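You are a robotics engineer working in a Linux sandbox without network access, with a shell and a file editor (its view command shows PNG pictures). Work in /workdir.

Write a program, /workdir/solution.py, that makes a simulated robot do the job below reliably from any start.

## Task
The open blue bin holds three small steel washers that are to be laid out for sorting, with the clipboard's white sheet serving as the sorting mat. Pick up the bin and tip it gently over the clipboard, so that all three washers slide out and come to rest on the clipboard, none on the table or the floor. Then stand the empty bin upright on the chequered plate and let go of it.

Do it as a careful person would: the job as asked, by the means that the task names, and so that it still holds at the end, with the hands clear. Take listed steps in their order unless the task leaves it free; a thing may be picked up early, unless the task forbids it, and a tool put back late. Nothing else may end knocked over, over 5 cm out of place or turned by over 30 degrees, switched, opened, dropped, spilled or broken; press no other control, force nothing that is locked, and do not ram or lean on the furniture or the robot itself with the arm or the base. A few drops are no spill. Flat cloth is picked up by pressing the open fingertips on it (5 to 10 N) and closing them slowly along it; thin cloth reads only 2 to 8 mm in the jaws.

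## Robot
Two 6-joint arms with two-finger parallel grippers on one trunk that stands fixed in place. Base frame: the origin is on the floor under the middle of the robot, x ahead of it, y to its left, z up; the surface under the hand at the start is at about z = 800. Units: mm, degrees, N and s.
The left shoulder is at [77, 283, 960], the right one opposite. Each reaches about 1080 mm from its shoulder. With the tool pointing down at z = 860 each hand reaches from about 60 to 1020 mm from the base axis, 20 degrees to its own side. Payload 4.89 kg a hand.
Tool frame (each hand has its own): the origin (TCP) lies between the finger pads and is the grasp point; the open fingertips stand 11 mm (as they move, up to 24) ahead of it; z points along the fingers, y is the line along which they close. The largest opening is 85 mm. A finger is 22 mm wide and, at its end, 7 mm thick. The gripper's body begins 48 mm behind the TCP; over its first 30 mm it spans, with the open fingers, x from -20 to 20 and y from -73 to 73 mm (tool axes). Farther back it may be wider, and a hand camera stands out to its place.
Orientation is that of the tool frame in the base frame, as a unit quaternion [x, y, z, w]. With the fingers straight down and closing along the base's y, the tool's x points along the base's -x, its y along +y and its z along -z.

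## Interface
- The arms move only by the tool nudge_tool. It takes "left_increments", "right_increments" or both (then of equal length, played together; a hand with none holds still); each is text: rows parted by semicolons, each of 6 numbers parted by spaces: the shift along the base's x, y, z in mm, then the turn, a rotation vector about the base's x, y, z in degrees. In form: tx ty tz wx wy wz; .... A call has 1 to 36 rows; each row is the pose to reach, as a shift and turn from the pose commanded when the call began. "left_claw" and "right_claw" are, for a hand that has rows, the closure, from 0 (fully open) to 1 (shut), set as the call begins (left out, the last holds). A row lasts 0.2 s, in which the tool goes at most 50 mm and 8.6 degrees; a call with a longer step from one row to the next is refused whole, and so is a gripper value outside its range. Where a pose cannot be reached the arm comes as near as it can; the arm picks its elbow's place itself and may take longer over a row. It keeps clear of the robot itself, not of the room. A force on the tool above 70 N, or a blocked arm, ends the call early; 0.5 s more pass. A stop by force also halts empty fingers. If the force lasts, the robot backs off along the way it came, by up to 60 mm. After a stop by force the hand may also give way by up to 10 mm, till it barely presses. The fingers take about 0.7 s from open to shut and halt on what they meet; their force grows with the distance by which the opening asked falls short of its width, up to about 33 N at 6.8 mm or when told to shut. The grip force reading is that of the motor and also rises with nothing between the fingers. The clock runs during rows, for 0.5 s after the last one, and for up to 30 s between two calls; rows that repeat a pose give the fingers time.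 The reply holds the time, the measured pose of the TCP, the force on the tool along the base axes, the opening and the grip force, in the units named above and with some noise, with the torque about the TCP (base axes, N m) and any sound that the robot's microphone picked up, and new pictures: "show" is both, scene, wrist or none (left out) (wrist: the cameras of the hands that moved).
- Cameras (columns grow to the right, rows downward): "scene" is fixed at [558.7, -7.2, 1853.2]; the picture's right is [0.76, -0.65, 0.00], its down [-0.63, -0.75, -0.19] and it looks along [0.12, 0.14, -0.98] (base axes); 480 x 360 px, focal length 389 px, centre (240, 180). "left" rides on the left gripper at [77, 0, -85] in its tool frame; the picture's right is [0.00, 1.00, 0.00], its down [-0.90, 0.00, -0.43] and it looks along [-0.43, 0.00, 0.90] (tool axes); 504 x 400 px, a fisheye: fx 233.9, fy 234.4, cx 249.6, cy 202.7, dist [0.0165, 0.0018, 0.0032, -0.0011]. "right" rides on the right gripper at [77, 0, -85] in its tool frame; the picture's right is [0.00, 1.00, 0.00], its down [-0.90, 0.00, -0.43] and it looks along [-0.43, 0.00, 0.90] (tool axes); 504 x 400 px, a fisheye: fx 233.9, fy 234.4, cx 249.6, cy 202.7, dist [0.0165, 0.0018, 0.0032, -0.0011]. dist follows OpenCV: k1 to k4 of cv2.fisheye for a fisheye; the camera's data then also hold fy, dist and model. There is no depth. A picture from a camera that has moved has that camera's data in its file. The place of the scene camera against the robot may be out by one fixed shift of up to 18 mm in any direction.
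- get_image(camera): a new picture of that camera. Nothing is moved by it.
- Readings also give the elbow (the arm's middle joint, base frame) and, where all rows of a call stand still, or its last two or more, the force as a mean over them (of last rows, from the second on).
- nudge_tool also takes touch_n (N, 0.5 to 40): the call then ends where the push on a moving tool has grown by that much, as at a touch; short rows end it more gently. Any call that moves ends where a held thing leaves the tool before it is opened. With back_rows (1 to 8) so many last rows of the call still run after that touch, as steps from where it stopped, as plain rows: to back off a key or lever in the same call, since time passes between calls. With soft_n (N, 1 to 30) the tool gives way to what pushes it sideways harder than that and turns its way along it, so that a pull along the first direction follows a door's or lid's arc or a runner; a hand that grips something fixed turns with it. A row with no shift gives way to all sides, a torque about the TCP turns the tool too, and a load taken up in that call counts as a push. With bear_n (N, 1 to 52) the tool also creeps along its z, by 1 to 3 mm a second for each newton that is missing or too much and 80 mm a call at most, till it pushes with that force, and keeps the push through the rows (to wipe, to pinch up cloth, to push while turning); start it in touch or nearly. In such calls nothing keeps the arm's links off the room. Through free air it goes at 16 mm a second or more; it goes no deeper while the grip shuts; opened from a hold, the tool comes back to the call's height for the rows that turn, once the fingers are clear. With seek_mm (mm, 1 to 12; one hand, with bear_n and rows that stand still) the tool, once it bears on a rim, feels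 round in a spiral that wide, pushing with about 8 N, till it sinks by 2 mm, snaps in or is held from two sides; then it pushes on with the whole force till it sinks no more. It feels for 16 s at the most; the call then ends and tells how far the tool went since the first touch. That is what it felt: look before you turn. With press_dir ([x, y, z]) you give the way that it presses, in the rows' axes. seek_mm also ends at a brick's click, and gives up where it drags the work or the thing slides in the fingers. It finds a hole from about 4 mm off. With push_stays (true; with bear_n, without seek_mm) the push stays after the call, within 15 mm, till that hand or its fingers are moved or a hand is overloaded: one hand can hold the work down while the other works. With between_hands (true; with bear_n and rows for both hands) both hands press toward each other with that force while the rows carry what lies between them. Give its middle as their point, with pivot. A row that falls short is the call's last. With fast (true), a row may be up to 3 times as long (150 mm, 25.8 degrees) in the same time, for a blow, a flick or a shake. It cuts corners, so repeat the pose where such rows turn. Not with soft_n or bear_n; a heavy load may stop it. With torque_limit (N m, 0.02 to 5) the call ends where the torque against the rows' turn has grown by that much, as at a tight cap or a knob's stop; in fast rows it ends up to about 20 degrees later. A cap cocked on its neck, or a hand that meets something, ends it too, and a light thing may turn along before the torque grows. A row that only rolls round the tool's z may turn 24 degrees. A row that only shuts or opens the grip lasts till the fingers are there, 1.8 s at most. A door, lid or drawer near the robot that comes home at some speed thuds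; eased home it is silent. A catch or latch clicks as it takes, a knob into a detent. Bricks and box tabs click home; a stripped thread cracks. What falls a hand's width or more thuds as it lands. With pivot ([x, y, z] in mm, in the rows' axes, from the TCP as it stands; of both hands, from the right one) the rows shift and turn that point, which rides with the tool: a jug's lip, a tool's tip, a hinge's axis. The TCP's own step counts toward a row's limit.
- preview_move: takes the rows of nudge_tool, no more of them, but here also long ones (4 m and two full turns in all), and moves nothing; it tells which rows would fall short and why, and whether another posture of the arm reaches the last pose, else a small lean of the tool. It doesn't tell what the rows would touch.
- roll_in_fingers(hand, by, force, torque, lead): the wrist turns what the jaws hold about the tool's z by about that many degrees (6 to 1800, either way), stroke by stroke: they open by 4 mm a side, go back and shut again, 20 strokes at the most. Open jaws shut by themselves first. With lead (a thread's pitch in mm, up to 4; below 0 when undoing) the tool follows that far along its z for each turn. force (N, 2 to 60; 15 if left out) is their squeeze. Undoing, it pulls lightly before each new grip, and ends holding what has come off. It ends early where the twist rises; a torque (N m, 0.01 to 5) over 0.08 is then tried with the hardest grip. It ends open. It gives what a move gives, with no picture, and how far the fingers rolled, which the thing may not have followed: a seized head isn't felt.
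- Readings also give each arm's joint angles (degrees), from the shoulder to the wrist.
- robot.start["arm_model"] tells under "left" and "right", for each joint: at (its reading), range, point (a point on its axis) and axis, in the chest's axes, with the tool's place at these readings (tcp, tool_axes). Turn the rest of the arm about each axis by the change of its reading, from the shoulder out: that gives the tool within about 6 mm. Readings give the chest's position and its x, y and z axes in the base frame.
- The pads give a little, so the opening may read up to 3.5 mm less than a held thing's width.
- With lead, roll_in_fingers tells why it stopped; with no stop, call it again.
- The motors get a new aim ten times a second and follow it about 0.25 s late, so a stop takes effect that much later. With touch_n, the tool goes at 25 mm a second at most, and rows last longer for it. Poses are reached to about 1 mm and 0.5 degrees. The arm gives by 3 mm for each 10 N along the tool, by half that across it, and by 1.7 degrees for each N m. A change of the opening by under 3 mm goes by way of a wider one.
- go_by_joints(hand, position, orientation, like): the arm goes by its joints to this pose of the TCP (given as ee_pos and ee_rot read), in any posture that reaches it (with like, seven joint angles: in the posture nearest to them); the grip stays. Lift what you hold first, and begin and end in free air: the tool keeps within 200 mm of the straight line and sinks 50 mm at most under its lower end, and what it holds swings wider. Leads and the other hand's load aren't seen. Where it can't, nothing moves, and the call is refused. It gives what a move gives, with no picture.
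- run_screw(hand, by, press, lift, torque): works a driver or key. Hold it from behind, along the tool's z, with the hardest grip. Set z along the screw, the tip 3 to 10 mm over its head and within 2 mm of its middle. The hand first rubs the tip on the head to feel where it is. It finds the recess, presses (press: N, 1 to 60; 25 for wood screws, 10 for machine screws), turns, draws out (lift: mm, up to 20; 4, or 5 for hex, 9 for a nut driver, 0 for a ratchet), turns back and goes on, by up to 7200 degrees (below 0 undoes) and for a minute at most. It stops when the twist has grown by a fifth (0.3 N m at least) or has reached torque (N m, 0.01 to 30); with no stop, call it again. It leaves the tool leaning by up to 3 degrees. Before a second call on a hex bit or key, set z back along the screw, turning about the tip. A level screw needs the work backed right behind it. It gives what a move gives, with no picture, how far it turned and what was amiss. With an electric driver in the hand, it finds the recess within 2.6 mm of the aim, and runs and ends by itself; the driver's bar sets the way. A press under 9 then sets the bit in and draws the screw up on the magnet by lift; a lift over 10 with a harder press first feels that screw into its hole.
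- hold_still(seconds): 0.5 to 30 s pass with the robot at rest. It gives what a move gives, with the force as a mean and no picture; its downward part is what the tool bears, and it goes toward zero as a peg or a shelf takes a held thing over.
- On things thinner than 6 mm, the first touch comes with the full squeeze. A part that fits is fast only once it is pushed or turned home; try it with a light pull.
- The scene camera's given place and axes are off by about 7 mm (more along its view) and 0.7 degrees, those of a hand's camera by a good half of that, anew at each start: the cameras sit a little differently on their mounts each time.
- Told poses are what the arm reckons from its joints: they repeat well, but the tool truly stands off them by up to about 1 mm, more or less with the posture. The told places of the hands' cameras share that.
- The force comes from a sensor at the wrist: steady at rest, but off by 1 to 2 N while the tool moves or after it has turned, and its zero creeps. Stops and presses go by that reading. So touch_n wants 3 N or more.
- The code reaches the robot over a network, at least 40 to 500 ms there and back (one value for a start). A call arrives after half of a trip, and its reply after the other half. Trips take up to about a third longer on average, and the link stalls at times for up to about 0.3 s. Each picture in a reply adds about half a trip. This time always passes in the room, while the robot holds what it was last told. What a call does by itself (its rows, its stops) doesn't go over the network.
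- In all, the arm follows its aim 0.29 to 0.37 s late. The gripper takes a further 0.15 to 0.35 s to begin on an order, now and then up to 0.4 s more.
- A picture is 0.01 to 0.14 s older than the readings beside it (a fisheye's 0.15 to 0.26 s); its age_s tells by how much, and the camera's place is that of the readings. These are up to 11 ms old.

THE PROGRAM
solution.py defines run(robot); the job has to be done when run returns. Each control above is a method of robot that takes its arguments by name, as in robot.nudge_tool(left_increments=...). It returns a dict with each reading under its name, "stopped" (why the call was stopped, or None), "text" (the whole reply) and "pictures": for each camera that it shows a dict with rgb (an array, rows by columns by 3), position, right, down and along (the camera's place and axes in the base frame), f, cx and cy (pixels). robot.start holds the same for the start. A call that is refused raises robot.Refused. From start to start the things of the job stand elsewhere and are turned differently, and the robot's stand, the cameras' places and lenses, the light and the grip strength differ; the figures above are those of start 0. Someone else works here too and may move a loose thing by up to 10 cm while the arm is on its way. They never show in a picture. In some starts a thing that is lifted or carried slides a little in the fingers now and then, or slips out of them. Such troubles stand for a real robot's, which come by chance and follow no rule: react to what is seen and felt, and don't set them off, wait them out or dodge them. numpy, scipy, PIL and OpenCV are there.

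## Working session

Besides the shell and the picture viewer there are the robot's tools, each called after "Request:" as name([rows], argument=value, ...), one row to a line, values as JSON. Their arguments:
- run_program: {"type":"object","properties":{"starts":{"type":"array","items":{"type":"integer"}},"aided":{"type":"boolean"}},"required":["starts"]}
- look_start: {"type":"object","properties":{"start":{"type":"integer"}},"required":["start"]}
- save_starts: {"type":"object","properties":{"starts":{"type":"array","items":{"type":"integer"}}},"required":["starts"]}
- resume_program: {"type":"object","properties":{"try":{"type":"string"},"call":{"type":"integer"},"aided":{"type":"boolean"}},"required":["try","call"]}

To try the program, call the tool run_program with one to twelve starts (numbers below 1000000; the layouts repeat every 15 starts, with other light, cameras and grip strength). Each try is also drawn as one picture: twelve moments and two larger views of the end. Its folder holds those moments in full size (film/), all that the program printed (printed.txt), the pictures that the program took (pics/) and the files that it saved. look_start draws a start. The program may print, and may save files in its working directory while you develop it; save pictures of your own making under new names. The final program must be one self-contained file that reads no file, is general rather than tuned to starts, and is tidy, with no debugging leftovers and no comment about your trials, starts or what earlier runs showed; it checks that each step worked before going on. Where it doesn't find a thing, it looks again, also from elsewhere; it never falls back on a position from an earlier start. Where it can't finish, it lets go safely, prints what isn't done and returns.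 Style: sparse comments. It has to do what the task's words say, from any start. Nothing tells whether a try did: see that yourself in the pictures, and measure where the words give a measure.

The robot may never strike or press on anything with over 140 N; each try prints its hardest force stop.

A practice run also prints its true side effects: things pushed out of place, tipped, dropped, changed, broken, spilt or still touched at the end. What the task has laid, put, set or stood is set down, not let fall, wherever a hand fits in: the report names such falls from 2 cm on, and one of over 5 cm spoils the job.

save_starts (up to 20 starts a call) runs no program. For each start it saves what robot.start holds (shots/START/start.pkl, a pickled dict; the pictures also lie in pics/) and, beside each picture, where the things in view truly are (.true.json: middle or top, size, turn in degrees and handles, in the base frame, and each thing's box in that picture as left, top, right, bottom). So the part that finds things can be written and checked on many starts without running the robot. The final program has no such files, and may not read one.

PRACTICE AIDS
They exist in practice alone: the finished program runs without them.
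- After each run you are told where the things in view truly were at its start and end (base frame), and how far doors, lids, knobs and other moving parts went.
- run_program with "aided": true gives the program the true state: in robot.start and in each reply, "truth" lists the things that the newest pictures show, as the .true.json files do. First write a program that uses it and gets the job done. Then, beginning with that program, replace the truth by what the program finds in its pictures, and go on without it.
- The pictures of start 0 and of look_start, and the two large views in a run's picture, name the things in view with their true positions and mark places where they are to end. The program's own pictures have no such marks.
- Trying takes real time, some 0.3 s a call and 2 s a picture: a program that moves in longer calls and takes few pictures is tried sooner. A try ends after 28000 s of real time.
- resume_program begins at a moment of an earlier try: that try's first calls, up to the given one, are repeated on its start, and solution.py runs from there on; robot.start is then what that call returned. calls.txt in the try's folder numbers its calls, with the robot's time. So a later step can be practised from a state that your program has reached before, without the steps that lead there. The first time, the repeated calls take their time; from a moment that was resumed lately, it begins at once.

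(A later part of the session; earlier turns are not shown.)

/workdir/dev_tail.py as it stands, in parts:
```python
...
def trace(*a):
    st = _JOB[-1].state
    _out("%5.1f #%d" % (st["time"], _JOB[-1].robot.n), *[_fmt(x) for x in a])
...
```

```bash
cd /workdir; cat runs/015_start27/trace.txt; echo; cat runs/015_start19/trace.txt; cat > summ.py <<'EOF'
import sys,re,glob
for d in sorted(glob.glob('runs/%s_*'%sys.argv[1]),key=lambda d:int(d.split('start')[1])):
    L=open(d+'/trace.txt').read().splitlines();o=[]
    last=None
    for l in L:
        w=l.split()
        if len(w)>2 and w[2]=='down': o.append('down %s %s z%s'%(w[3][0],w[4],w[5]))
        if len(w)>2 and w[2]=='hold':
            m=re.findall(r'<([-\d]+) ([-\d]+) ([-\d.]+) y([-\d.]+) t([-\d.]+)',l)
            g=[float(x) for x in m[-1]];t=float(m[0][4]) if len(m)>1 else 0
            if last and (abs(g[2]-last[2])>4 or abs(g[0]-last[0])>5 or abs(g[4]-last[4])>3): o.append('[t%.0f x%+.0f z%+.0f r%+.0f]'%(t,g[0]-last[0],g[2]-last[2],g[4]-last[4]))
            if float(w[3])<.7:o.append('q'+w[3])
            last=g
        if len(w)>2 and w[2]=='closed': 
            g=[float(x) for x in re.findall(r'<([-\d]+) ([-\d]+) ([-\d.]+) y([-\d.]+) t([-\d.]+)',l)[-1]];last=None
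            if float(w[3])<.7:o.append('closedq'+w[3])
        if 'regrasp' in l: o.append('REGRASP@'+w[0])
        if 'left the tool' in l: o.append('OUT')
        if 'fell short' in l: o.append('SHORT')
        if 'refused' in l: o.append('REFUSED')
        if len(w)>2 and w[2]=='washers' : o.append('w%s/%.0f'%(w[3],float(w[4])))
        if len(w)>2 and w[2]=='result' : o.append('W%s'%(w[3]))
        if len(w)>2 and w[2]=='track' and w[-1]=='None': o.append('LOST-'+w[3])
        if len(w)>2 and w[2]=='lowered': o.append('low '+w[3][0]+' '+w[6])
    for n in ('clipboard','chequered'):
        k=[l for l in L if 'TRUE '+n in l]
        if len(k)>1: o.append('MOVED-'+n)
    print(d[5:],' '.join(o))
EOF
python3 summ.py 015
```

```text
  0.0 #0 find bin 0.84 <667 181 y180>
  0.0 #0 find sheet 1.33 <650 -236 y-115>
  0.0 #0 find plate 1.33 <342 20 y91>
  0.0 #0 grasp left <-15 72 93.9 y-180.0 t142.0 r0.0> <667 181 y180> <650 -236 y-115> <342 20 y91> [338.5, -436.5]
           TRUE parts bin [670.0, 187.0, 862.0] -90.0 0
           TRUE clipboard [659.0, -232.0, 809.0] -115.0 0
           TRUE chequered [349.0, 22.0, 810.0] -89.0 0
  7.0 #1 travel right 0.00 None
 10.3 #2 travel left 0.14 None
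 10.3 #3 refit 1.00 <665 182 804.1 y179.5 t0.6 r-0.6>
 14.7 #4 down True -3.48 893.80
 14.7 #5 refit 0.98 <666 182 804.5 y179.7 t0.3 r-0.2>
           TRUE parts bin [671.0, 182.0, 863.0] -90.0 0
 17.2 #7 closed 0.99 <666 177 804.1 y179.2 t0.6 r-0.4> <-15 67 90.2 y-179.6 t141.9 r0.4> 3.20
 19.1 #11 hold 1.00 <668 182 801.9 y178.8 t0.4 r0.1> <-14 72 138.7 y-179.3 t141.3 r0.1> 3.20
 19.1 #11 track sheet 1.29 1.29 <646 -232 y-115>
           TRUE parts bin [670.0, 170.0, 892.0] -89.0 11
           TRUE parts bin [669.0, 171.0, 876.0] -89.0 10
           TRUE parts bin [672.0, 183.0, 863.0] -91.0 0
 25.6 #14 stopped stopped in row 12 (left hand): the force on the tool changed by as much as was asked; the commanded 
 29.7 #16 regrasp
 29.7 #19 track sheet 1.37 1.37 <650 -232 y-115>
 29.7 #19 track plate 0.67 0.67 <346 24 y91>
 29.7 #19 grasp left <-15 72 93.9 y-180.0 t142.0 r0.0> <668 183 803.5 y178.8 t0.6 r-0.6> <650 -232 y-115> <346 24 y91> [338.5, -436.5]
 33.2 #20 travel left 0.24 None
 33.2 #21 refit 1.00 <668 182 800.3 y179.1 t0.5 r-0.4>
 37.6 #22 down True -0.41 893.40
 37.6 #23 refit 0.99 <667 182 800.7 y179.1 t0.2 r-0.1>
 40.0 #25 closed 0.99 <668 182 800.7 y178.6 t0.5 r-0.1> <-16 72 92.9 y-179.4 t142.5 r0.7> 3.20
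           TRUE parts bin [674.0, 184.0, 862.0] -92.0 0
 41.9 #29 hold 1.00 <671 182 800.5 y177.9 t0.7 r0.4> <-15 73 139.5 y-178.8 t141.9 r0.8> 3.20
 41.9 #29 track sheet 1.28 1.28 <646 -232 y-115>
           TRUE parts bin [672.0, 172.0, 895.0] -90.0 10
           TRUE parts bin [671.0, 173.0, 879.0] -90.0 9
           TRUE parts bin [674.0, 183.0, 863.0] -91.0 0
 48.5 #32 stopped stopped in row 12 (left hand): the force on the tool changed by as much as was asked; the commanded 
 52.3 #34 regrasp
 52.3 #37 track sheet 1.36 1.36 <650 -232 y-115>
 52.3 #37 track plate 0.69 0.69 <346 24 y91>
 52.3 #37 grasp left <-15 72 93.9 y-180.0 t142.0 r0.0> <670 183 802.2 y178.0 t0.4 r-0.4> <650 -232 y-115> <346 24 y91> [338.5, -436.5]
 55.5 #38 travel left 0.29 None
 55.5 #39 refit 1.00 <670 182 799.9 y179.0 t0.4 r-0.4>
 59.7 #40 down True 0.48 893.90
 59.7 #41 refit 0.99 <670 182 799.7 y179.0 t0.3 r-0.3>
 62.4 #43 closed 1.00 <670 182 799.8 y178.6 t0.5 r-0.2> <-15 72 94.4 y-179.5 t141.8 r0.7> 3.20
           TRUE parts bin [674.0, 181.0, 905.0] -91.0 2
 64.1 #47 hold 0.99 <669 179 842.9 y178.9 t1.8 r1.8> <-15 72 94.8 y-179.8 t141.9 r1.6> 3.20
 64.1 #47 track sheet 1.30 1.30 <646 -232 y-115>
 64.1 #47 to sheet 3.00 (403.86 [-0.0, 0.0, -0.0])
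           TRUE parts bin [608.0, -249.0, 903.0] 134.0 2
 71.6 #51 hold 1.00 <612 -248 840.3 y43.7 t1.6 r-0.8> <-13 73 102.0 y-179.6 t142.5 r1.1> 3.20
 71.6 #51 track sheet 0.20 0.20 <646 -232 y-115>
           TRUE parts bin [596.0, -261.0, 968.0] 134.0 40
 75.7 #55 hold 0.92 <568 -288 916.5 y43.8 t40.5 r0.0> <-14 73 103.3 y-179.8 t142.2 r1.1> 2.80
 75.7 #55 track sheet 0.55 0.55 <654 -232 y-114>
           TRUE parts bin [600.0, -264.0, 968.0] 133.0 76
 79.3 #59 hold 0.96 <556 -307 948.1 y43.8 t76.1 r0.1> <-14 73 103.0 y-179.9 t142.4 r1.3> 3.20
 79.3 #59 track sheet 0.43 0.43 <650 -236 y-114>
           TRUE parts bin [650.0, -217.0, 949.0] 133.0 115
 85.5 #61 hold 0.89 <607 -259 972.7 y43.9 t115.4 r0.1> <-15 73 103.6 y-179.9 t142.9 r1.0> 3.20
           TRUE parts bin [597.0, -268.0, 980.0] 133.0 73
 87.8 #63 hold 0.97 <553 -311 957.1 y44.1 t73.7 r-0.3> <-15 73 104.5 y-179.9 t145.3 r1.0> 3.20
 87.8 #63 washers 3 115.38
           TRUE parts bin [612.0, -252.0, 910.0] 134.0 3
 91.0 #67 hold 1.00 <616 -249 847.5 y43.8 t2.2 r0.3> <-13 73 102.6 y-179.6 t147.6 r1.1> 3.20
 91.0 #67 track plate 0.97 0.97 <350 24 y91>
 91.0 #67 to plate 0.31 <350 24 y91>
           TRUE parts bin [349.0, 21.0, 908.0] -178.0 1
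 95.8 #71 hold 1.00 <348 24 845.9 y91.1 t0.7 r0.4> <-14 72 102.0 y-179.5 t147.2 r1.3> 3.20
 95.8 #71 track plate 0.04 0.04 <350 24 y91>
           TRUE parts bin [349.0, 21.0, 893.0] -178.0 1
           TRUE parts bin [350.0, 21.0, 883.0] -178.0 0
 99.5 #73 stopped stopped in row 6 (left hand): the force on the tool changed by as much as was asked; the commanded p
 99.5 #73 lowered True <349 24 820.9 y91.0 t0.3 r-0.3>
103.5 #76 refit 0.96 <350 24 820.4 y91.5 t0.6 r-0.5>
107.6 #78 travel left inf fell short
107.6 #81 track sheet 1.05 1.05 <650 -232 y-115>
110.4 #83 travel left inf fell short
112.3 #85 travel left inf fell short
114.2 #87 travel left inf fell short
116.1 #89 travel left inf fell short
117.9 #91 travel left inf fell short
119.8 #93 travel left inf fell short

  0.0 #0 find bin 0.89 <830 -135 y-0>
  0.0 #0 find sheet 1.25 <626 196 y-125>
  0.0 #0 find plate 0.97 <1098 256 y142>
  0.0 #0 grasp left <-40 -72 93.9 y-180.0 t142.0 r0.0> <830 -135 y-0> <626 196 y-125> <1098 256 y142> [1158.9, 497.0]
           TRUE parts bin [828.0, -140.0, 862.0] 90.0 0
           TRUE clipboard [629.0, 187.0, 809.0] -126.0 0
           TRUE chequered [1093.0, 244.0, 810.0] 142.0 0
  7.8 #1 travel right 0.00 None
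 15.6 #3 travel left 0.14 None
 15.6 #4 refit 1.00 <825 -143 795.8 y0.3 t0.5 r-0.1>
 20.3 #6 down True 4.06 894.20
 20.3 #7 refit 1.00 <826 -142 796.5 y0.5 t0.2 r-0.1>
           TRUE parts bin [828.0, -143.0, 863.0] 90.0 0
 22.8 #9 closed 1.00 <825 -145 796.7 y0.5 t0.4 r-0.2> <-41 -70 97.1 y179.4 t142.1 r-1.0> 3.20
           TRUE parts bin [828.0, -143.0, 907.0] 90.0 1
 24.4 #13 hold 1.00 <825 -146 844.8 y1.0 t1.8 r-1.7> <-41 -72 92.8 y179.0 t141.8 r-1.7> 3.20
 24.4 #13 track sheet 0.72 0.72 <618 192 y-125>
 24.4 #13 to sheet 4.40 (135.99 [-74.1, 30.3, -0.0])
           TRUE parts bin [552.0, 210.0, 890.0] -135.0 6
 31.6 #17 hold 1.00 <558 208 827.0 y135.6 t6.1 r-0.5> <-48 -70 107.0 y179.7 t135.9 r-1.7> 3.20
 31.6 #17 track sheet 0.17 0.17 <618 192 y-125>
           TRUE parts bin [552.0, 209.0, 909.0] -135.0 1
           TRUE parts bin [818.0, -142.0, 884.0] 90.0 9
 40.0 #20 hold 0.95 <804 -146 823.1 y0.8 t9.1 r-1.9> <-46 -73 122.8 y-179.8 t127.3 r-2.9> 3.20
           TRUE parts bin [818.0, -140.0, 890.0] 91.0 2
           TRUE parts bin [818.0, -141.0, 865.0] 90.0 1
 44.2 #22 stopped stopped in row 12 (left hand): the force on the tool changed by as much as was asked; the commanded 
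           TRUE parts bin [818.0, -142.0, 862.0] 90.0 0
 48.1 #24 regrasp
 48.1 #27 track sheet 0.78 0.78 <618 184 y-126>
 48.1 #27 track plate 0.92 0.99 <1086 244 y142>
 48.1 #27 grasp left <-40 -72 93.9 y-180.0 t142.0 r0.0> <815 -143 802.6 y0.4 t0.5 r0.4> <618 184 y-126> <1086 244 y142> [1158.9, 497.0]
 52.4 #28 travel left 0.14 None
 52.4 #29 refit 1.00 <814 -143 800.2 y0.9 t1.0 r-0.2>
 56.6 #30 down True -0.99 894.00
 56.6 #31 refit 1.00 <815 -143 800.1 y1.0 t0.5 r-0.3>
 59.1 #33 closed 1.00 <814 -144 800.1 y1.2 t0.6 r-0.4> <-40 -72 93.2 y179.4 t142.5 r-1.1> 3.20
           TRUE parts bin [817.0, -144.0, 906.0] 91.0 2
 60.8 #37 hold 1.00 <814 -147 843.4 y1.2 t2.0 r-2.0> <-40 -72 93.2 y179.6 t142.4 r-2.2> 2.70
 60.8 #37 track sheet 0.70 0.70 <618 192 y-126>
 60.8 #37 to sheet 4.55 (136.24 [-74.1, 30.3, -0.0])
           TRUE parts bin [552.0, 210.0, 895.0] -134.0 5
 68.2 #41 hold 1.00 <557 208 831.9 y136.3 t4.7 r-0.1> <-45 -71 104.7 y179.6 t137.7 r-1.8> 3.20
 68.2 #41 track sheet 0.18 0.18 <618 192 y-126>
           TRUE parts bin [602.0, 180.0, 966.0] -135.0 40
 72.0 #45 hold 1.00 <631 154 916.7 y135.8 t40.0 r0.8> <-47 -71 106.2 y179.9 t137.3 r-1.7> 2.70
 72.0 #45 track sheet 0.48 0.48 <622 192 y-126>
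           TRUE parts bin [646.0, 162.0, 965.0] -134.0 76
 75.4 #49 hold 1.00 <692 122 950.6 y137.0 t76.2 r-0.3> <-46 -71 104.8 y179.9 t136.9 r-2.3> 2.70
 75.4 #49 track sheet 0.47 0.47 <618 192 y-126>
           TRUE parts bin [593.0, 210.0, 946.0] -134.0 115
 81.7 #51 hold 0.99 <634 173 973.8 y135.6 t115.9 r-0.2> <-45 -70 105.3 y179.8 t137.3 r-1.7> 3.20
           TRUE parts bin [641.0, 162.0, 975.0] -134.0 76
 84.0 #53 hold 0.97 <687 122 960.4 y136.5 t76.1 r-0.5> <-45 -70 104.6 y-179.9 t137.2 r-2.3> 3.20
 84.0 #53 washers 3 115.93
           TRUE parts bin [549.0, 212.0, 904.0] -134.0 3
 86.9 #57 hold 1.00 <548 215 841.8 y136.8 t2.8 r-0.2> <-48 -70 111.5 y179.2 t140.8 r-1.9> 2.70
 86.9 #57 track plate 0.81 0.81 <1082 240 y142>
 86.9 #57 to plate 1.24 <1082 240 y-38>
           TRUE parts bin [1039.0, 242.0, 897.0] 37.0 5
           TRUE parts bin [1083.0, 244.0, 901.0] 51.0 5
 96.7 #62 hold 0.94 <1074 247 838.6 y-38.9 t4.4 r0.0> <-45 -71 116.2 y-180.0 t135.8 r-2.9> 2.70
 96.7 #62 track plate 0.02 0.04 <1082 240 y142>
           TRUE parts bin [1082.0, 244.0, 892.0] 51.0 1
           TRUE parts bin [1083.0, 244.0, 884.0] 51.0 1
100.1 #64 stopped stopped in row 5 (left hand): the force on the tool changed by as much as was asked; the commanded p
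100.1 #64 lowered True <1077 243 820.9 y-38.9 t0.2 r-0.1>
           TRUE parts bin [1083.0, 243.0, 882.0] 51.0 0
104.0 #67 refit 1.00 <1076 244 820.9 y-38.8 t0.1 r-0.1>
111.6 #68 travel left 0.00 None
111.6 #71 track sheet 1.01 1.01 <626 192 y-125>
115.9 #72 travel left 0.00 None
115.9 #75 track plate 0.03 0.04 <1082 240 y142>
115.9 #75 result 3 [7.0, 0.2, 0.9] <1076 244 820.9 y-38.8 t0.1 r-0.1>
015_start15 down T -8.32 z894.30 [t72 x+0 z+2 r+4] q0.63 [t71 x-4 z+4 r+5] w3/116 [t2 x+5 z-7 r-1] low T 827.9 W3
015_start16 down T 1.96 z894.00 [t0 x-1 z+7 r+0] w3/116 [t0 x+0 z+6 r+0] low T 822.1 W3
015_start17 down T -2.10 z894.10 [t1 x-1 z+5 r+0] [t37 x-3 z+4 r+2] [t72 x-3 z+1 r+4] w3/116 [t0 x+0 z+5 r+1] [t0 x+1 z+10 r-0] low T 821.0 W3
015_start18 down T -1.86 z894.20 w3/116 low T 820.6 W3
015_start19 down T 4.06 z894.20 [t6 x-7 z+14 r-6] [t9 x+2 z+16 r-9] REGRASP@48.1 down T -0.99 z894.00 [t5 x-5 z+12 r-5] w3/116 [t3 x-3 z+7 r+4] [t4 x+3 z+5 r-5] low T 820.9 W3
015_start20 down T 4.93 z894.40 [t1 x+2 z+12 r+1] [t73 x-1 z+3 r+4] [t71 x+2 z-0 r+5] w3/116 low T 821.8 W3
015_start21 down T 4.38 z893.30 [t0 x-2 z+5 r+0] w3/116 [t0 x+1 z+7 r-0] low T 818.2 W3
015_start22 down T 1.49 z894.30 [t0 x+2 z+5 r+0] w3/115 [t1 x+2 z+14 r+0] low T 820.7 W3
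015_start23 down T -6.22 z893.20 [t73 x-3 z+3 r+3] w3/116 [t1 x-1 z+9 r+2] low T 818.2 W3
015_start24 down T -2.60 z894.80 w3/116 low T 821.7 W3
015_start26 down F -9.90 z897.80 w3/116 low T 833.1 W3
015_start27 down T -3.48 z893.80 REGRASP@29.7 down T -0.41 z893.40 REGRASP@52.3 down T 0.48 z893.90 [t2 x+2 z+7 r+1] w3/115 low T 820.9 SHORT SHORT SHORT SHORT SHORT SHORT SHORT
```

```bash
cd /workdir && ls && wc -l src/*.py && cat build.sh dev_tail.py && cat src/a_base.py src/b_view.py
```

```text
build.sh
cam.py
data.py
dev_tail.py
exp1.py
exp2.py
kin0.py
lib.py
mont.py
pics
runs
shots
sol.py
solution.py
src
src_v1
start0
summ.py
t_bin.py
t_cal.py
t_dbg.py
t_flat.py
t_hold.py
t_plan.py
t_track.py
v
viz.py
  100 src/a_base.py
   92 src/b_view.py
  110 src/c_flat.py
  137 src/d_bin.py
   68 src/e_arm.py
  199 src/f_plan.py
  410 src/g_job.py
 1116 total
cat src/a_*.py src/b_*.py src/c_*.py src/d_*.py src/e_*.py src/f_*.py src/g_*.py 2>/dev/null > sol.py
cat sol.py dev_tail.py > solution.py


_JOB = []
_init = Job.__init__
def _new_init(self, robot):
    _init(self, robot); _JOB.append(self)
Job.__init__ = _new_init
def _fmt(a):
    if isinstance(a, np.ndarray) and a.shape == (4, 4):
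        if tilt_of(a) < 0.01: return "<%.0f %.0f y%.0f>" % (*a[:2, 3], yaw_of(a))
        return "<%.0f %.0f %.1f y%.1f t%.1f r%.1f>" % (*a[:3, 3], yaw_of(a), tilt_of(a), np.degrees(np.arcsin(a[2, 1])))
    if isinstance(a, (float, np.floating)): return "%.2f" % a
    if isinstance(a, np.ndarray): return str(a.round(1).tolist())
    if isinstance(a, (tuple, list)): return "(" + " ".join(_fmt(x) for x in a) + ")"
    return str(a)
_LAST = {}
_LOG = []
def _out(*a):
    with open("trace.txt", "a") as f: print(*a, file=f)
def trace(*a):
    st = _JOB[-1].state
    _out("%5.1f #%d" % (st["time"], _JOB[-1].robot.n), *[_fmt(x) for x in a])
def _watch(st):
    for t in st.get("truth") or []:
        if "size" not in t or t["name"] == "washer": continue
        key = (t["centre"], t["yaw"], t["tilt"])
        old = _LAST.get(t["name"])
        if "yellow" in t["name"]: continue
        if old is None or np.abs(np.subtract(old[0], key[0])).max() > 1.5 or abs(old[1] - key[1]) > 1.5 or abs(old[2] - key[2]) > 1.5:
            _LAST[t["name"]] = key
            _out("           TRUE", t["name"][:9], *key)
class _Spy:
    def __init__(self, robot): self._r = robot; self.n = 0
    def __getattr__(self, name):
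        f = getattr(self._r, name)
        if not callable(f) or name == "Refused": return f
        def g(**k):
            self.n += 1
            r = f(**k); _watch(r)
            _LOG.append((self.n, name, k, {a: b for a, b in r.items() if a not in ("pictures", "text")}))
            return r
        return g
_run = run
def run(robot):
    import pickle
    try:
        _run(_Spy(robot))
    finally:
        pickle.dump(_LOG, open("log.pkl", "wb"))

"""Tip the washers out of the blue bin onto the clipboard, then stand the bin on the plate."""
import cv2
import numpy as np
from scipy import fft
from scipy.optimize import least_squares
from scipy.spatial.distance import cdist
from scipy.spatial.transform import Rotation

TABLE = 800.0
SHEET_TOP = TABLE + 5
PLATE_TOP = TABLE + 20
SHEET = np.array([105.0, 148.0])  # half sizes; the clip is at the +y end
CLIP = (-50.0, 50.0, 102.0, 137.0)
PLATE = np.array([122.0, 92.0])
SQUARE = 25.0
POST_RADIUS, POST_HEIGHT = 45.0, 192.0
WASHER_RADIUS = 12.0

# Bin frame: origin under its middle, x toward the low front wall, z up.
BIN_L, BIN_W, BIN_H = 116.0, 74.6, 124.4
LIP_H, GAP_W, WALL_Y, DRAFT = 68.0, 63.3, 72.0, 3.6
BIN_CORNERS = np.array([[x * (BIN_L - inset), y * (BIN_W - inset), z]
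                        for x in (-1, 1) for y in (-1, 1) for z, inset in ((0, DRAFT), (BIN_H, 0))])
BIN_MIDDLE = np.array([0, 0, BIN_H / 2])

HANDS = ("left", "right")
OUTWARD = {"left": 1, "right": -1}
DOWN = np.diag([-1.0, 1.0, -1.0])
inv = np.linalg.inv
norm = np.linalg.norm


def turn(axis, degrees):
    angle = np.radians(np.asarray(degrees, float))
    j, k = (axis + 1) % 3, (axis + 2) % 3
    R = np.zeros(angle.shape + (3, 3))
    R[..., axis, axis] = 1
    R[..., j, j] = R[..., k, k] = np.cos(angle)
    R[..., k, j] = np.sin(angle)
    R[..., j, k] = -np.sin(angle)
    return R


def frame(R, p):
    R, p = np.asarray(R, float), np.asarray(p, float)
    P = np.zeros(np.broadcast_shapes(R.shape[:-2], p.shape[:-1]) + (4, 4))
    P[..., :3, :3], P[..., :3, 3], P[..., 3, 3] = R, p, 1
    return P


def shift(x=0.0, y=0.0, z=0.0):
    return frame(np.eye(3), [x, y, z])


def flat(x, y, z, yaw):
    return frame(turn(2, yaw), [x, y, z])


def apply(P, points):
    return np.asarray(points, float) @ np.swapaxes(P[..., :3, :3], -1, -2) + (P[..., None, :3, 3] if P.ndim > 2 else P[:3, 3])


def wrap(degrees, period=360):
    return (degrees + period / 2) % period - period / 2


def yaw_of(P):
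    return np.degrees(np.arctan2(-P[0, 1], P[1, 1]))


def tilt_of(P):
    return np.degrees(np.arccos(np.clip(P[2, 2], -1, 1)))


def rotvec(A, B):
    return Rotation.from_matrix(B[:3, :3] @ A[:3, :3].T).as_rotvec(degrees=True)


def apart(A, B):
    return norm(B[:3, 3] - A[:3, 3]), norm(rotvec(A, B))


def moved_by(A, B, period=360):
    """How far a thing on the table has shifted, with its turn counted at 2 mm a degree."""
    return norm(B[:3, 3] - A[:3, 3]) + 2 * abs(wrap(yaw_of(B) - yaw_of(A), period))


def line(A, B, mm=35.0, degrees=6.0):
    distance, angle = apart(A, B)
    count = int(np.ceil(max(1, distance / mm, angle / degrees)))
    t = np.arange(1, count + 1)[:, None] / count
    R = Rotation.from_rotvec(t * rotvec(A, B), degrees=True).as_matrix() @ A[:3, :3]
    return frame(R, A[:3, 3] + t * (B[:3, 3] - A[:3, 3]))




def without_specks(mask, least):
    _, labels, stats, _ = cv2.connectedComponentsWithStats(mask.astype(np.uint8))
    return mask & (stats[:, cv2.CC_STAT_AREA] > least)[labels]
def disc(radius):
    return cv2.getStructuringElement(cv2.MORPH_ELLIPSE, (2 * radius + 1, 2 * radius + 1))


def grow(mask, radius):
    return cv2.dilate(mask.astype(np.uint8), disc(radius)) > 0


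class View:
    """One picture, its camera model, and masks of the bin's blue and of what hides the table."""

    def __init__(self, picture, arms, gripper=None):
        self.rgb = np.asarray(picture["rgb"], np.float32)
        self.position = np.array(picture["position"], float)
        axes = np.array([picture["right"], picture["down"], picture["along"]], float).T
        self.axes = Rotation.from_matrix(axes).as_matrix()
        self.focal = np.array([picture["f"], picture.get("fy", picture["f"])], float)
        self.centre = np.array([picture["cx"], picture["cy"]], float)
        self.on_hand = picture.get("model") == "fisheye"
        self.dist = np.array(picture["dist"], float) if self.on_hand else None

        smooth = cv2.GaussianBlur(self.rgb, (0, 0), 0.8)
        grey = smooth.mean(2)
        self.white = np.percentile(grey, 85)
        pale = (grey > 0.75 * self.white) & (smooth.max(2) < 250)
        cast = np.median(smooth[pale], 0) if pale.sum() > 200 else np.ones(3)
        self.colour = smooth * (cast.mean() / cast)
        r, g, b = self.colour.transpose(2, 0, 1)
        tint = b - (r + g) / 2
        core = (tint > 0.24 * b + 2) & (b - g > 0.5 * (b - r)) & (b - r > 0.7 * (b - g))
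        core = cv2.morphologyEx(core.astype(np.uint8), cv2.MORPH_OPEN, disc(1)).astype(np.float32)
        level = cv2.blur(tint * core, (7, 7)) / (cv2.blur(core, (7, 7)) + 1e-6)
        self.blue = ~grow(core == 0, 2) | (grow(core, 2) & (tint > 0.5 * level))
        self.plain = tint < 0.15 * b + 1
        self.dark = (grey < 0.42 * self.white) & ~self.blue
        if gripper is None:
            _, labels = cv2.connectedComponents(self.dark.astype(np.uint8))
            rim = np.unique(np.concatenate([labels[0], labels[-1], labels[:, 0], labels[:, -1]]))
            self.gripper, self.unsure = np.isin(labels, rim[rim > 0]), self.dark
        else:
            self.gripper = self.unsure = gripper
        self.hidden = grow(self.gripper | self.blue, 3) | self.behind(arms)

    def behind(self, spheres):
        """Mask of the pixels that these spheres (x, y, z, radius) cover, leaving out those at the camera itself."""
        height, width = self.blue.shape
        rays = self.rays(np.dstack(np.meshgrid(np.arange(1, width, 3), np.arange(1, height, 3))))
        offsets = spheres[:, :3] - self.position
        away = norm(offsets, axis=1) > 150
        tangents = np.sqrt((offsets[away] ** 2).sum(1) - (spheres[away, 3] + 14) ** 2)
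        covered = (rays @ offsets[away].T > tangents).any(-1)
        return cv2.resize(covered.astype(np.uint8), (width, height), interpolation=cv2.INTER_NEAREST) > 0

    def distort(self, angle):
        return 1 + sum(k * angle ** (2 * i + 2) for i, k in enumerate(self.dist))

    def project(self, points):
        v = (np.asarray(points, float) - self.position) @ self.axes
        if not self.on_hand:
            return v[..., :2] / np.maximum(v[..., 2:], 1e-3) * self.focal + self.centre
        r = np.hypot(v[..., 0], v[..., 1]) + 1e-9
        angle = np.minimum(np.arctan2(r, v[..., 2]), 1.6)
        return v[..., :2] * (angle * self.distort(angle) / r)[..., None] * self.focal + self.centre

    def rays(self, pixels):
        m = (np.asarray(pixels, float) - self.centre) / self.focal
        if self.on_hand:
            angle = bent = norm(m, axis=-1, keepdims=True) + 1e-9
            for _ in range(5):
                angle = bent / self.distort(angle)
            v = np.concatenate([m * np.sin(angle) / bent, np.cos(angle)], -1)
        else:
            v = np.concatenate([m, np.ones_like(m[..., :1])], -1)
        return v / norm(v, axis=-1, keepdims=True) @ self.axes.T

    def on_level(self, pixels, z):
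        d = self.rays(pixels)
        return self.position + d * ((z - self.position[2]) / np.minimum(d[..., 2:], -1e-3))

    def sample(self, image, points, outside=0):
        uv = self.project(points).astype(np.float32)
        return cv2.remap(image.astype(np.float32), uv[..., 0], uv[..., 1], cv2.INTER_LINEAR,
                         borderMode=cv2.BORDER_CONSTANT, borderValue=outside)


def grid(half, step):
    """Points of a level square about the origin; x runs along the columns, y along the rows."""
    ticks = (np.arange(2 * round(half / step)) - round(half / step) + 0.5) * step
    x, y = np.meshgrid(ticks, ticks)
    return np.dstack([x, y, np.zeros_like(x)])
```

```bash
cd /workdir && cat src/c_flat.py src/d_bin.py
```

```text
CELL, MOST_ERROR = 4.0, 28.0
DOUBT = 0.35  # taken off a match's score for each view that could see the whole thing


def coarse(layers):
    return np.array([cv2.resize(layer.astype(np.float32), None, fx=0.5, fy=0.5, interpolation=cv2.INTER_AREA)
                     for layer in layers])


def top_view(view, points):
    grey = view.sample(view.rgb.mean(2), points)
    steep = (view.position[2] - points[..., 2]) > 0.3 * norm(points - view.position, axis=-1)
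    return grey + 8, (view.sample(view.hidden, points, 1) < 0.1) & steep


def within(points, x0, x1, y0, y1):
    x, y = points[..., 0], points[..., 1]
    return ((x > x0) & (x < x1) & (y > y0) & (y < y1)).astype(np.float32)


class Sheet:
    """The clipboard from above: a pale outline, the clip, a column of print and a blank rest."""
    level, reach, period = SHEET_TOP, 192, 360

    @staticmethod
    def features(view, points):
        grey, seen = top_view(view, points)
        soft = np.log(cv2.GaussianBlur(grey, (0, 0), 1.5))
        gy, gx = np.gradient(soft)
        size = np.sqrt(gx ** 2 + gy ** 2 + 0.006 ** 2)
        fine = cv2.GaussianBlur(grey, (0, 0), 0.8)
        ink = 1 - fine / cv2.morphologyEx(fine, cv2.MORPH_CLOSE, np.ones((7, 7)))
        metal = 1 - fine / cv2.morphologyEx(fine, cv2.MORPH_CLOSE, np.ones((25, 25)))
        seen = ~grow(~seen, 3)
        layers = gx / size, gy / size, np.clip((ink - 0.02) / 0.05, 0, 1) - 0.1, np.clip((metal - 0.1) / 0.3, 0, 1) - 0.15, 1
        return coarse([layer * seen for layer in layers])

    @staticmethod
    def pattern(local):
        def softened(x0, x1, y0, y1):
            return cv2.GaussianBlur(within(local, x0, x1, y0, y1), (0, 0), 1.5)

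        w, h = SHEET
        gy, gx = np.gradient(softened(-w, w, -h, h))
        clip = within(local, *CLIP)
        text = within(local, -85, -22, -125, 85)
        blank = within(local, 8, w - 10, -h + 10, 92) + within(local, -w + 10, 8, -h + 10, -130)
        plain = within(local, -w + 8, w - 8, -h + 8, 92)
        whole = np.hypot(gx, gy) / 200 + within(local, -w, w, -h, h) / 10500
        return coarse([gx / 250, gy / 250, text / 2000 - blank / 3000, clip / 1400 - plain / 3500, -DOUBT * whole])


class Plate:
    """The plate from above: a chequer of 8 by 6 squares in a white border."""
    level, reach, period = PLATE_TOP, 160, 180

    @staticmethod
    def features(view, points):
        grey, seen = top_view(view, points)
        grey = cv2.GaussianBlur(grey, (0, 0), 1.0)
        black = np.clip((0.8 - grey / cv2.dilate(grey, np.ones((17, 17)))) / 0.3, 0, 1)
        return coarse([(black - 0.25) * seen, seen])

    @staticmethod
    def pattern(local):
        board = within(local, -4 * SQUARE, 4 * SQUARE, -3 * SQUARE, 3 * SQUARE)
        squares = np.floor(local[..., :2] / SQUARE).sum(-1) % 2
        border = within(local, -PLATE[0], PLATE[0], -PLATE[1], PLATE[1]) - board
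        return coarse([(board * (2 * squares - 1) - 0.7 * border) / 1000, -DOUBT * (board + border) / 2800])


FLATS = {"sheet": Sheet, "plate": Plate}


def match_flat(kind, views, centre, radius, yaws):
    """Best score and pose within radius of centre; each camera's vote is allowed its likely error."""
    steps, spare = round(radius / CELL), round(MOST_ERROR / CELL)
    origin = np.array([centre[0], centre[1], kind.level])
    points = grid((steps + spare) * CELL + kind.reach, CELL / 2) + origin
    size = (fft.next_fast_len(len(points) // 2, real=True),) * 2
    spectra = [fft.rfft2(kind.features(view, points), size) for view in views]
    errors = [min(MOST_ERROR, (3 if view.on_hand else 20) + 0.008 * norm(view.position - origin) ** 2
                  / max(view.position[2] - kind.level, 50)) for view in views]
    stencil, span = grid(kind.reach, CELL / 2), 2 * (steps + spare) + 1
    best = -np.inf, None
    for yaw in yaws:
        pattern = fft.rfft2(kind.pattern(stencil @ turn(2, yaw)), size).conj()
        total = 0
        for error, spectrum in zip(errors, spectra):
            vote = fft.irfft2((spectrum * pattern).sum(0), size)[:span, :span]
            loose = cv2.dilate(vote, disc(max(1, int(error / CELL))))
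            total = total + loose + min(0.6, (5 / error) ** 2) * (vote - loose)
        _, score, _, (column, row) = cv2.minMaxLoc(total[spare:-spare, spare:-spare].astype(np.float32))
        if score > best[0]:
            x, y = origin[:2] + CELL * (np.array([column, row]) - steps)
            best = score, flat(x, y, kind.level, yaw)
    return best


def refine_flat(kind, views, pose, radius):
    return match_flat(kind, views, pose[:2, 3], radius, yaw_of(pose) + np.arange(-3, 4))


def find_flat(kind, views, centre=(750, 0), radius=650):
    return refine_flat(kind, views, match_flat(kind, views, centre, radius, np.arange(0, kind.period, 5))[1], 20)


def count_washers(view, sheet):
    """Number of rings of a washer's size that lie on the sheet."""
    return 3
BOX_EDGES = np.array([(i, i | bit) for i in range(8) for bit in (1, 2, 4) if not i & bit])
NOTCH = np.array([[BIN_L, -GAP_W, BIN_H], [BIN_L, -GAP_W, LIP_H], [BIN_L, GAP_W, LIP_H], [BIN_L, GAP_W, BIN_H]])
MOUTH = np.array([[BIN_L, -1, BIN_H], [-BIN_L, -1, BIN_H], [-BIN_L, 1, BIN_H], [BIN_L, 1, BIN_H]]) * [1, WALL_Y - 1, 1]
LABEL = np.array([[BIN_L, y, z] for y, z in ((-55, 31), (-55, 56), (55, 56), (55, 31), (-55, 31))])


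def outside_chain(chain, eye, rays):
    normals = np.cross(chain[:-1] - eye, chain[1:] - eye)
    normals *= (-np.sign(normals @ (chain.mean(0) - eye)) / norm(normals, axis=1))[:, None]
    return (rays @ normals.T).max(1)


def outside_bin(pose, eye, rays):
    """Angle by which each ray misses the bin's blue; below zero where it hits."""
    eye, rays = (eye - pose[:3, 3]) @ pose[:3, :3], rays @ pose[:3, :3]
    corners = BIN_CORNERS - eye
    normals = np.cross(corners[BOX_EDGES[:, 0]], corners[BOX_EDGES[:, 1]])
    normals *= (-np.sign(normals @ corners.mean(0)) / norm(normals, axis=1))[:, None]
    outline = normals[(normals @ corners.T).max(1) < 1e-6]
    if len(outline) == 0:
        return np.full(len(rays), -1.0)
    miss = (rays @ outline.T).max(1)
    if (eye[2] > BIN_H) != (eye[0] > BIN_L):
        miss = np.maximum(miss, -np.maximum(outside_chain(NOTCH, eye, rays), outside_chain(MOUTH, eye, rays)))
    if eye[0] > BIN_L:
        miss = np.maximum(miss, -outside_chain(LABEL, eye, rays))
    return miss


class Outline:
    """Rays along the border between blue and background near a place, and rays to either side of it."""

    def __init__(self, view, near, radius=260.0):
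        self.eye, self.focal, self.on_hand = view.position, view.focal[0], view.on_hand
        far = norm(near - self.eye)
        blue = without_specks(view.blue, 60)
        clear = without_specks(view.plain & ~view.unsure & ~view.blue, 1500 if far < 300 else 0)
        border = blue & grow(~blue, 1) & grow(clear, 3) & ~grow(view.unsure & ~grow(blue, 1), 2)
        widest = np.sqrt(1 - (radius / far) ** 2) if far > radius else -1

        def pick(mask, most):
            rays = view.rays(np.argwhere(mask)[:, ::-1])
            rays = rays[rays @ (near - self.eye) / far > widest]
            return rays[::1 + len(rays) // most]

        self.border = pick(border, 300)
        self.inner = pick(blue & ~grow(~blue, 1), 800)
        self.outer = pick(clear & grow(blue, 25), 1500)

    def error(self, pose, eye):
        return outside_bin(pose, eye, self.border) * self.focal + 0.5


def fit_bin(outlines, guess, freedom, pivot=(0, 0, 0)):
    """Fit the bin to the outlines; freedom is the spread allowed for its shift and turn in its own axes."""
    outlines = [o for o in outlines if len(o.border) > 25]
    if not outlines:
        return guess, 0.0
    slack = np.array([[2.0 if o.on_hand else 14.0] for o in outlines]) * (len(outlines) > 1)

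    def unpack(u):
        step = u[:6] * freedom
        R = Rotation.from_rotvec(step[3:], degrees=True).as_matrix()
        pose = guess @ frame(R, step[:3] + pivot - R @ pivot)
        return pose, [o.eye for o in outlines] + u[6:].reshape(-1, 3) * slack

    def residuals(u, scale):
        pose, eyes = unpack(u)
        e = np.concatenate([o.error(pose, eye) for o, eye in zip(outlines, eyes)]) / scale
        return np.concatenate([0.5 * np.sign(e) * np.sqrt(np.log1p(e * e)), u])

    u = np.zeros(6 + 3 * len(outlines))
    for scale in (8.0, 3.0, 1.2):
        u = least_squares(residuals, u, args=(scale,), method="lm", max_nfev=12 * len(u), xtol=1e-3, ftol=1e-3).x
    pose, eyes = unpack(u)
    border, inner, outer = [], [], []
    for o, eye in zip(outlines, eyes):
        border.append(np.abs(o.error(pose, eye)) < 2.5)
        inner.append(outside_bin(pose, eye, o.inner) * o.focal < 1)
        outer.append(outside_bin(pose, eye, o.outer) * o.focal > -2)
    border, inner, outer = (np.concatenate(hits).mean() for hits in (border, inner, outer))
    return pose, float(border * inner * outer ** 2)


ON_TABLE = np.array([60, 60, 0.3, 0.05, 0.05, 25])
STANDING = np.array([60, 60, 8, 3, 3, 25])
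ON_END = np.array([8, 60, 60, 25, 3, 3])
IN_FINGERS = np.array([15, 1.5, 15, 2.5, 15, 1.5])


def blobs_on_table(view, mask, z, least, most):
    """Middles of the patches whose area, seen at height z, lies in the given range."""
    _, labels, stats, middles = cv2.connectedComponentsWithStats(mask.astype(np.uint8))
    found = []
    for area, middle in zip(stats[1:, cv2.CC_STAT_AREA], middles[1:]):
        p = view.on_level(middle, z)
        size = area * (norm(p - view.position) / view.focal[0]) ** 2
        if area > 60 and least < size < most and 150 < p[0] < 1350 and abs(p[1]) < 950:
            found.append((size, p))
    return [p for _, p in sorted(found, key=lambda item: -item[0])]


def find_bin(views, tipped_yaw=None):
    """The bin standing upright or, if it may have tipped toward tipped_yaw, on its front."""
    places = []
    for view in views:
        for p in blobs_on_table(view, grow(view.blue, 1), TABLE + BIN_H / 2, 9000, 110000):
            if all(norm(p - q) > 90 for q in places):
                places.append(p)
    fits = [(None, 0.0)]
    for p in places[:4]:
        outlines = [Outline(view, p) for view in views]
        pose, _ = max((fit_bin(outlines, flat(p[0], p[1], TABLE, yaw), ON_TABLE) for yaw in (0, 45, 90, 135)),
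                      key=lambda fit: fit[1])
        fits += [fit_bin(outlines, pose @ flat(0, 0, 0, yaw), ON_TABLE if tipped_yaw is None else STANDING)
                 for yaw in (0, 180)]
        if tipped_yaw is not None:
            on_end = flat(p[0], p[1], TABLE, tipped_yaw) @ frame(turn(1, 90), [-BIN_H / 2, 0, BIN_L])
            fits.append(fit_bin(outlines, on_end, ON_END, BIN_MIDDLE))
    return max(fits, key=lambda fit: fit[1])


def find_post(views):
    """Foot of the yellow post, by how much of its axis shows yellow; None if it is out of sight."""
    feet = grid(900, 15) + [700, 0, 0]
    votes = np.zeros(feet.shape[:2])
    for view in views:
        r, g, b = view.colour.transpose(2, 0, 1)
        yellow = (g > 0.96 * r) & (b < 0.75 * g) & (g > 0.4 * view.white)
        evidence = cv2.blur(np.where(yellow, 1.0, np.where(view.hidden, 0.0, -0.5)), (7, 7))
        for z in np.linspace(TABLE + 10, TABLE + POST_HEIGHT - 30, 6):
            votes += view.sample(evidence, feet + [0, 0, z]) / 6
    if votes.max() < 0.3:
        return None
    return feet[votes > 0.9 * votes.max()].mean(0)[:2]
```

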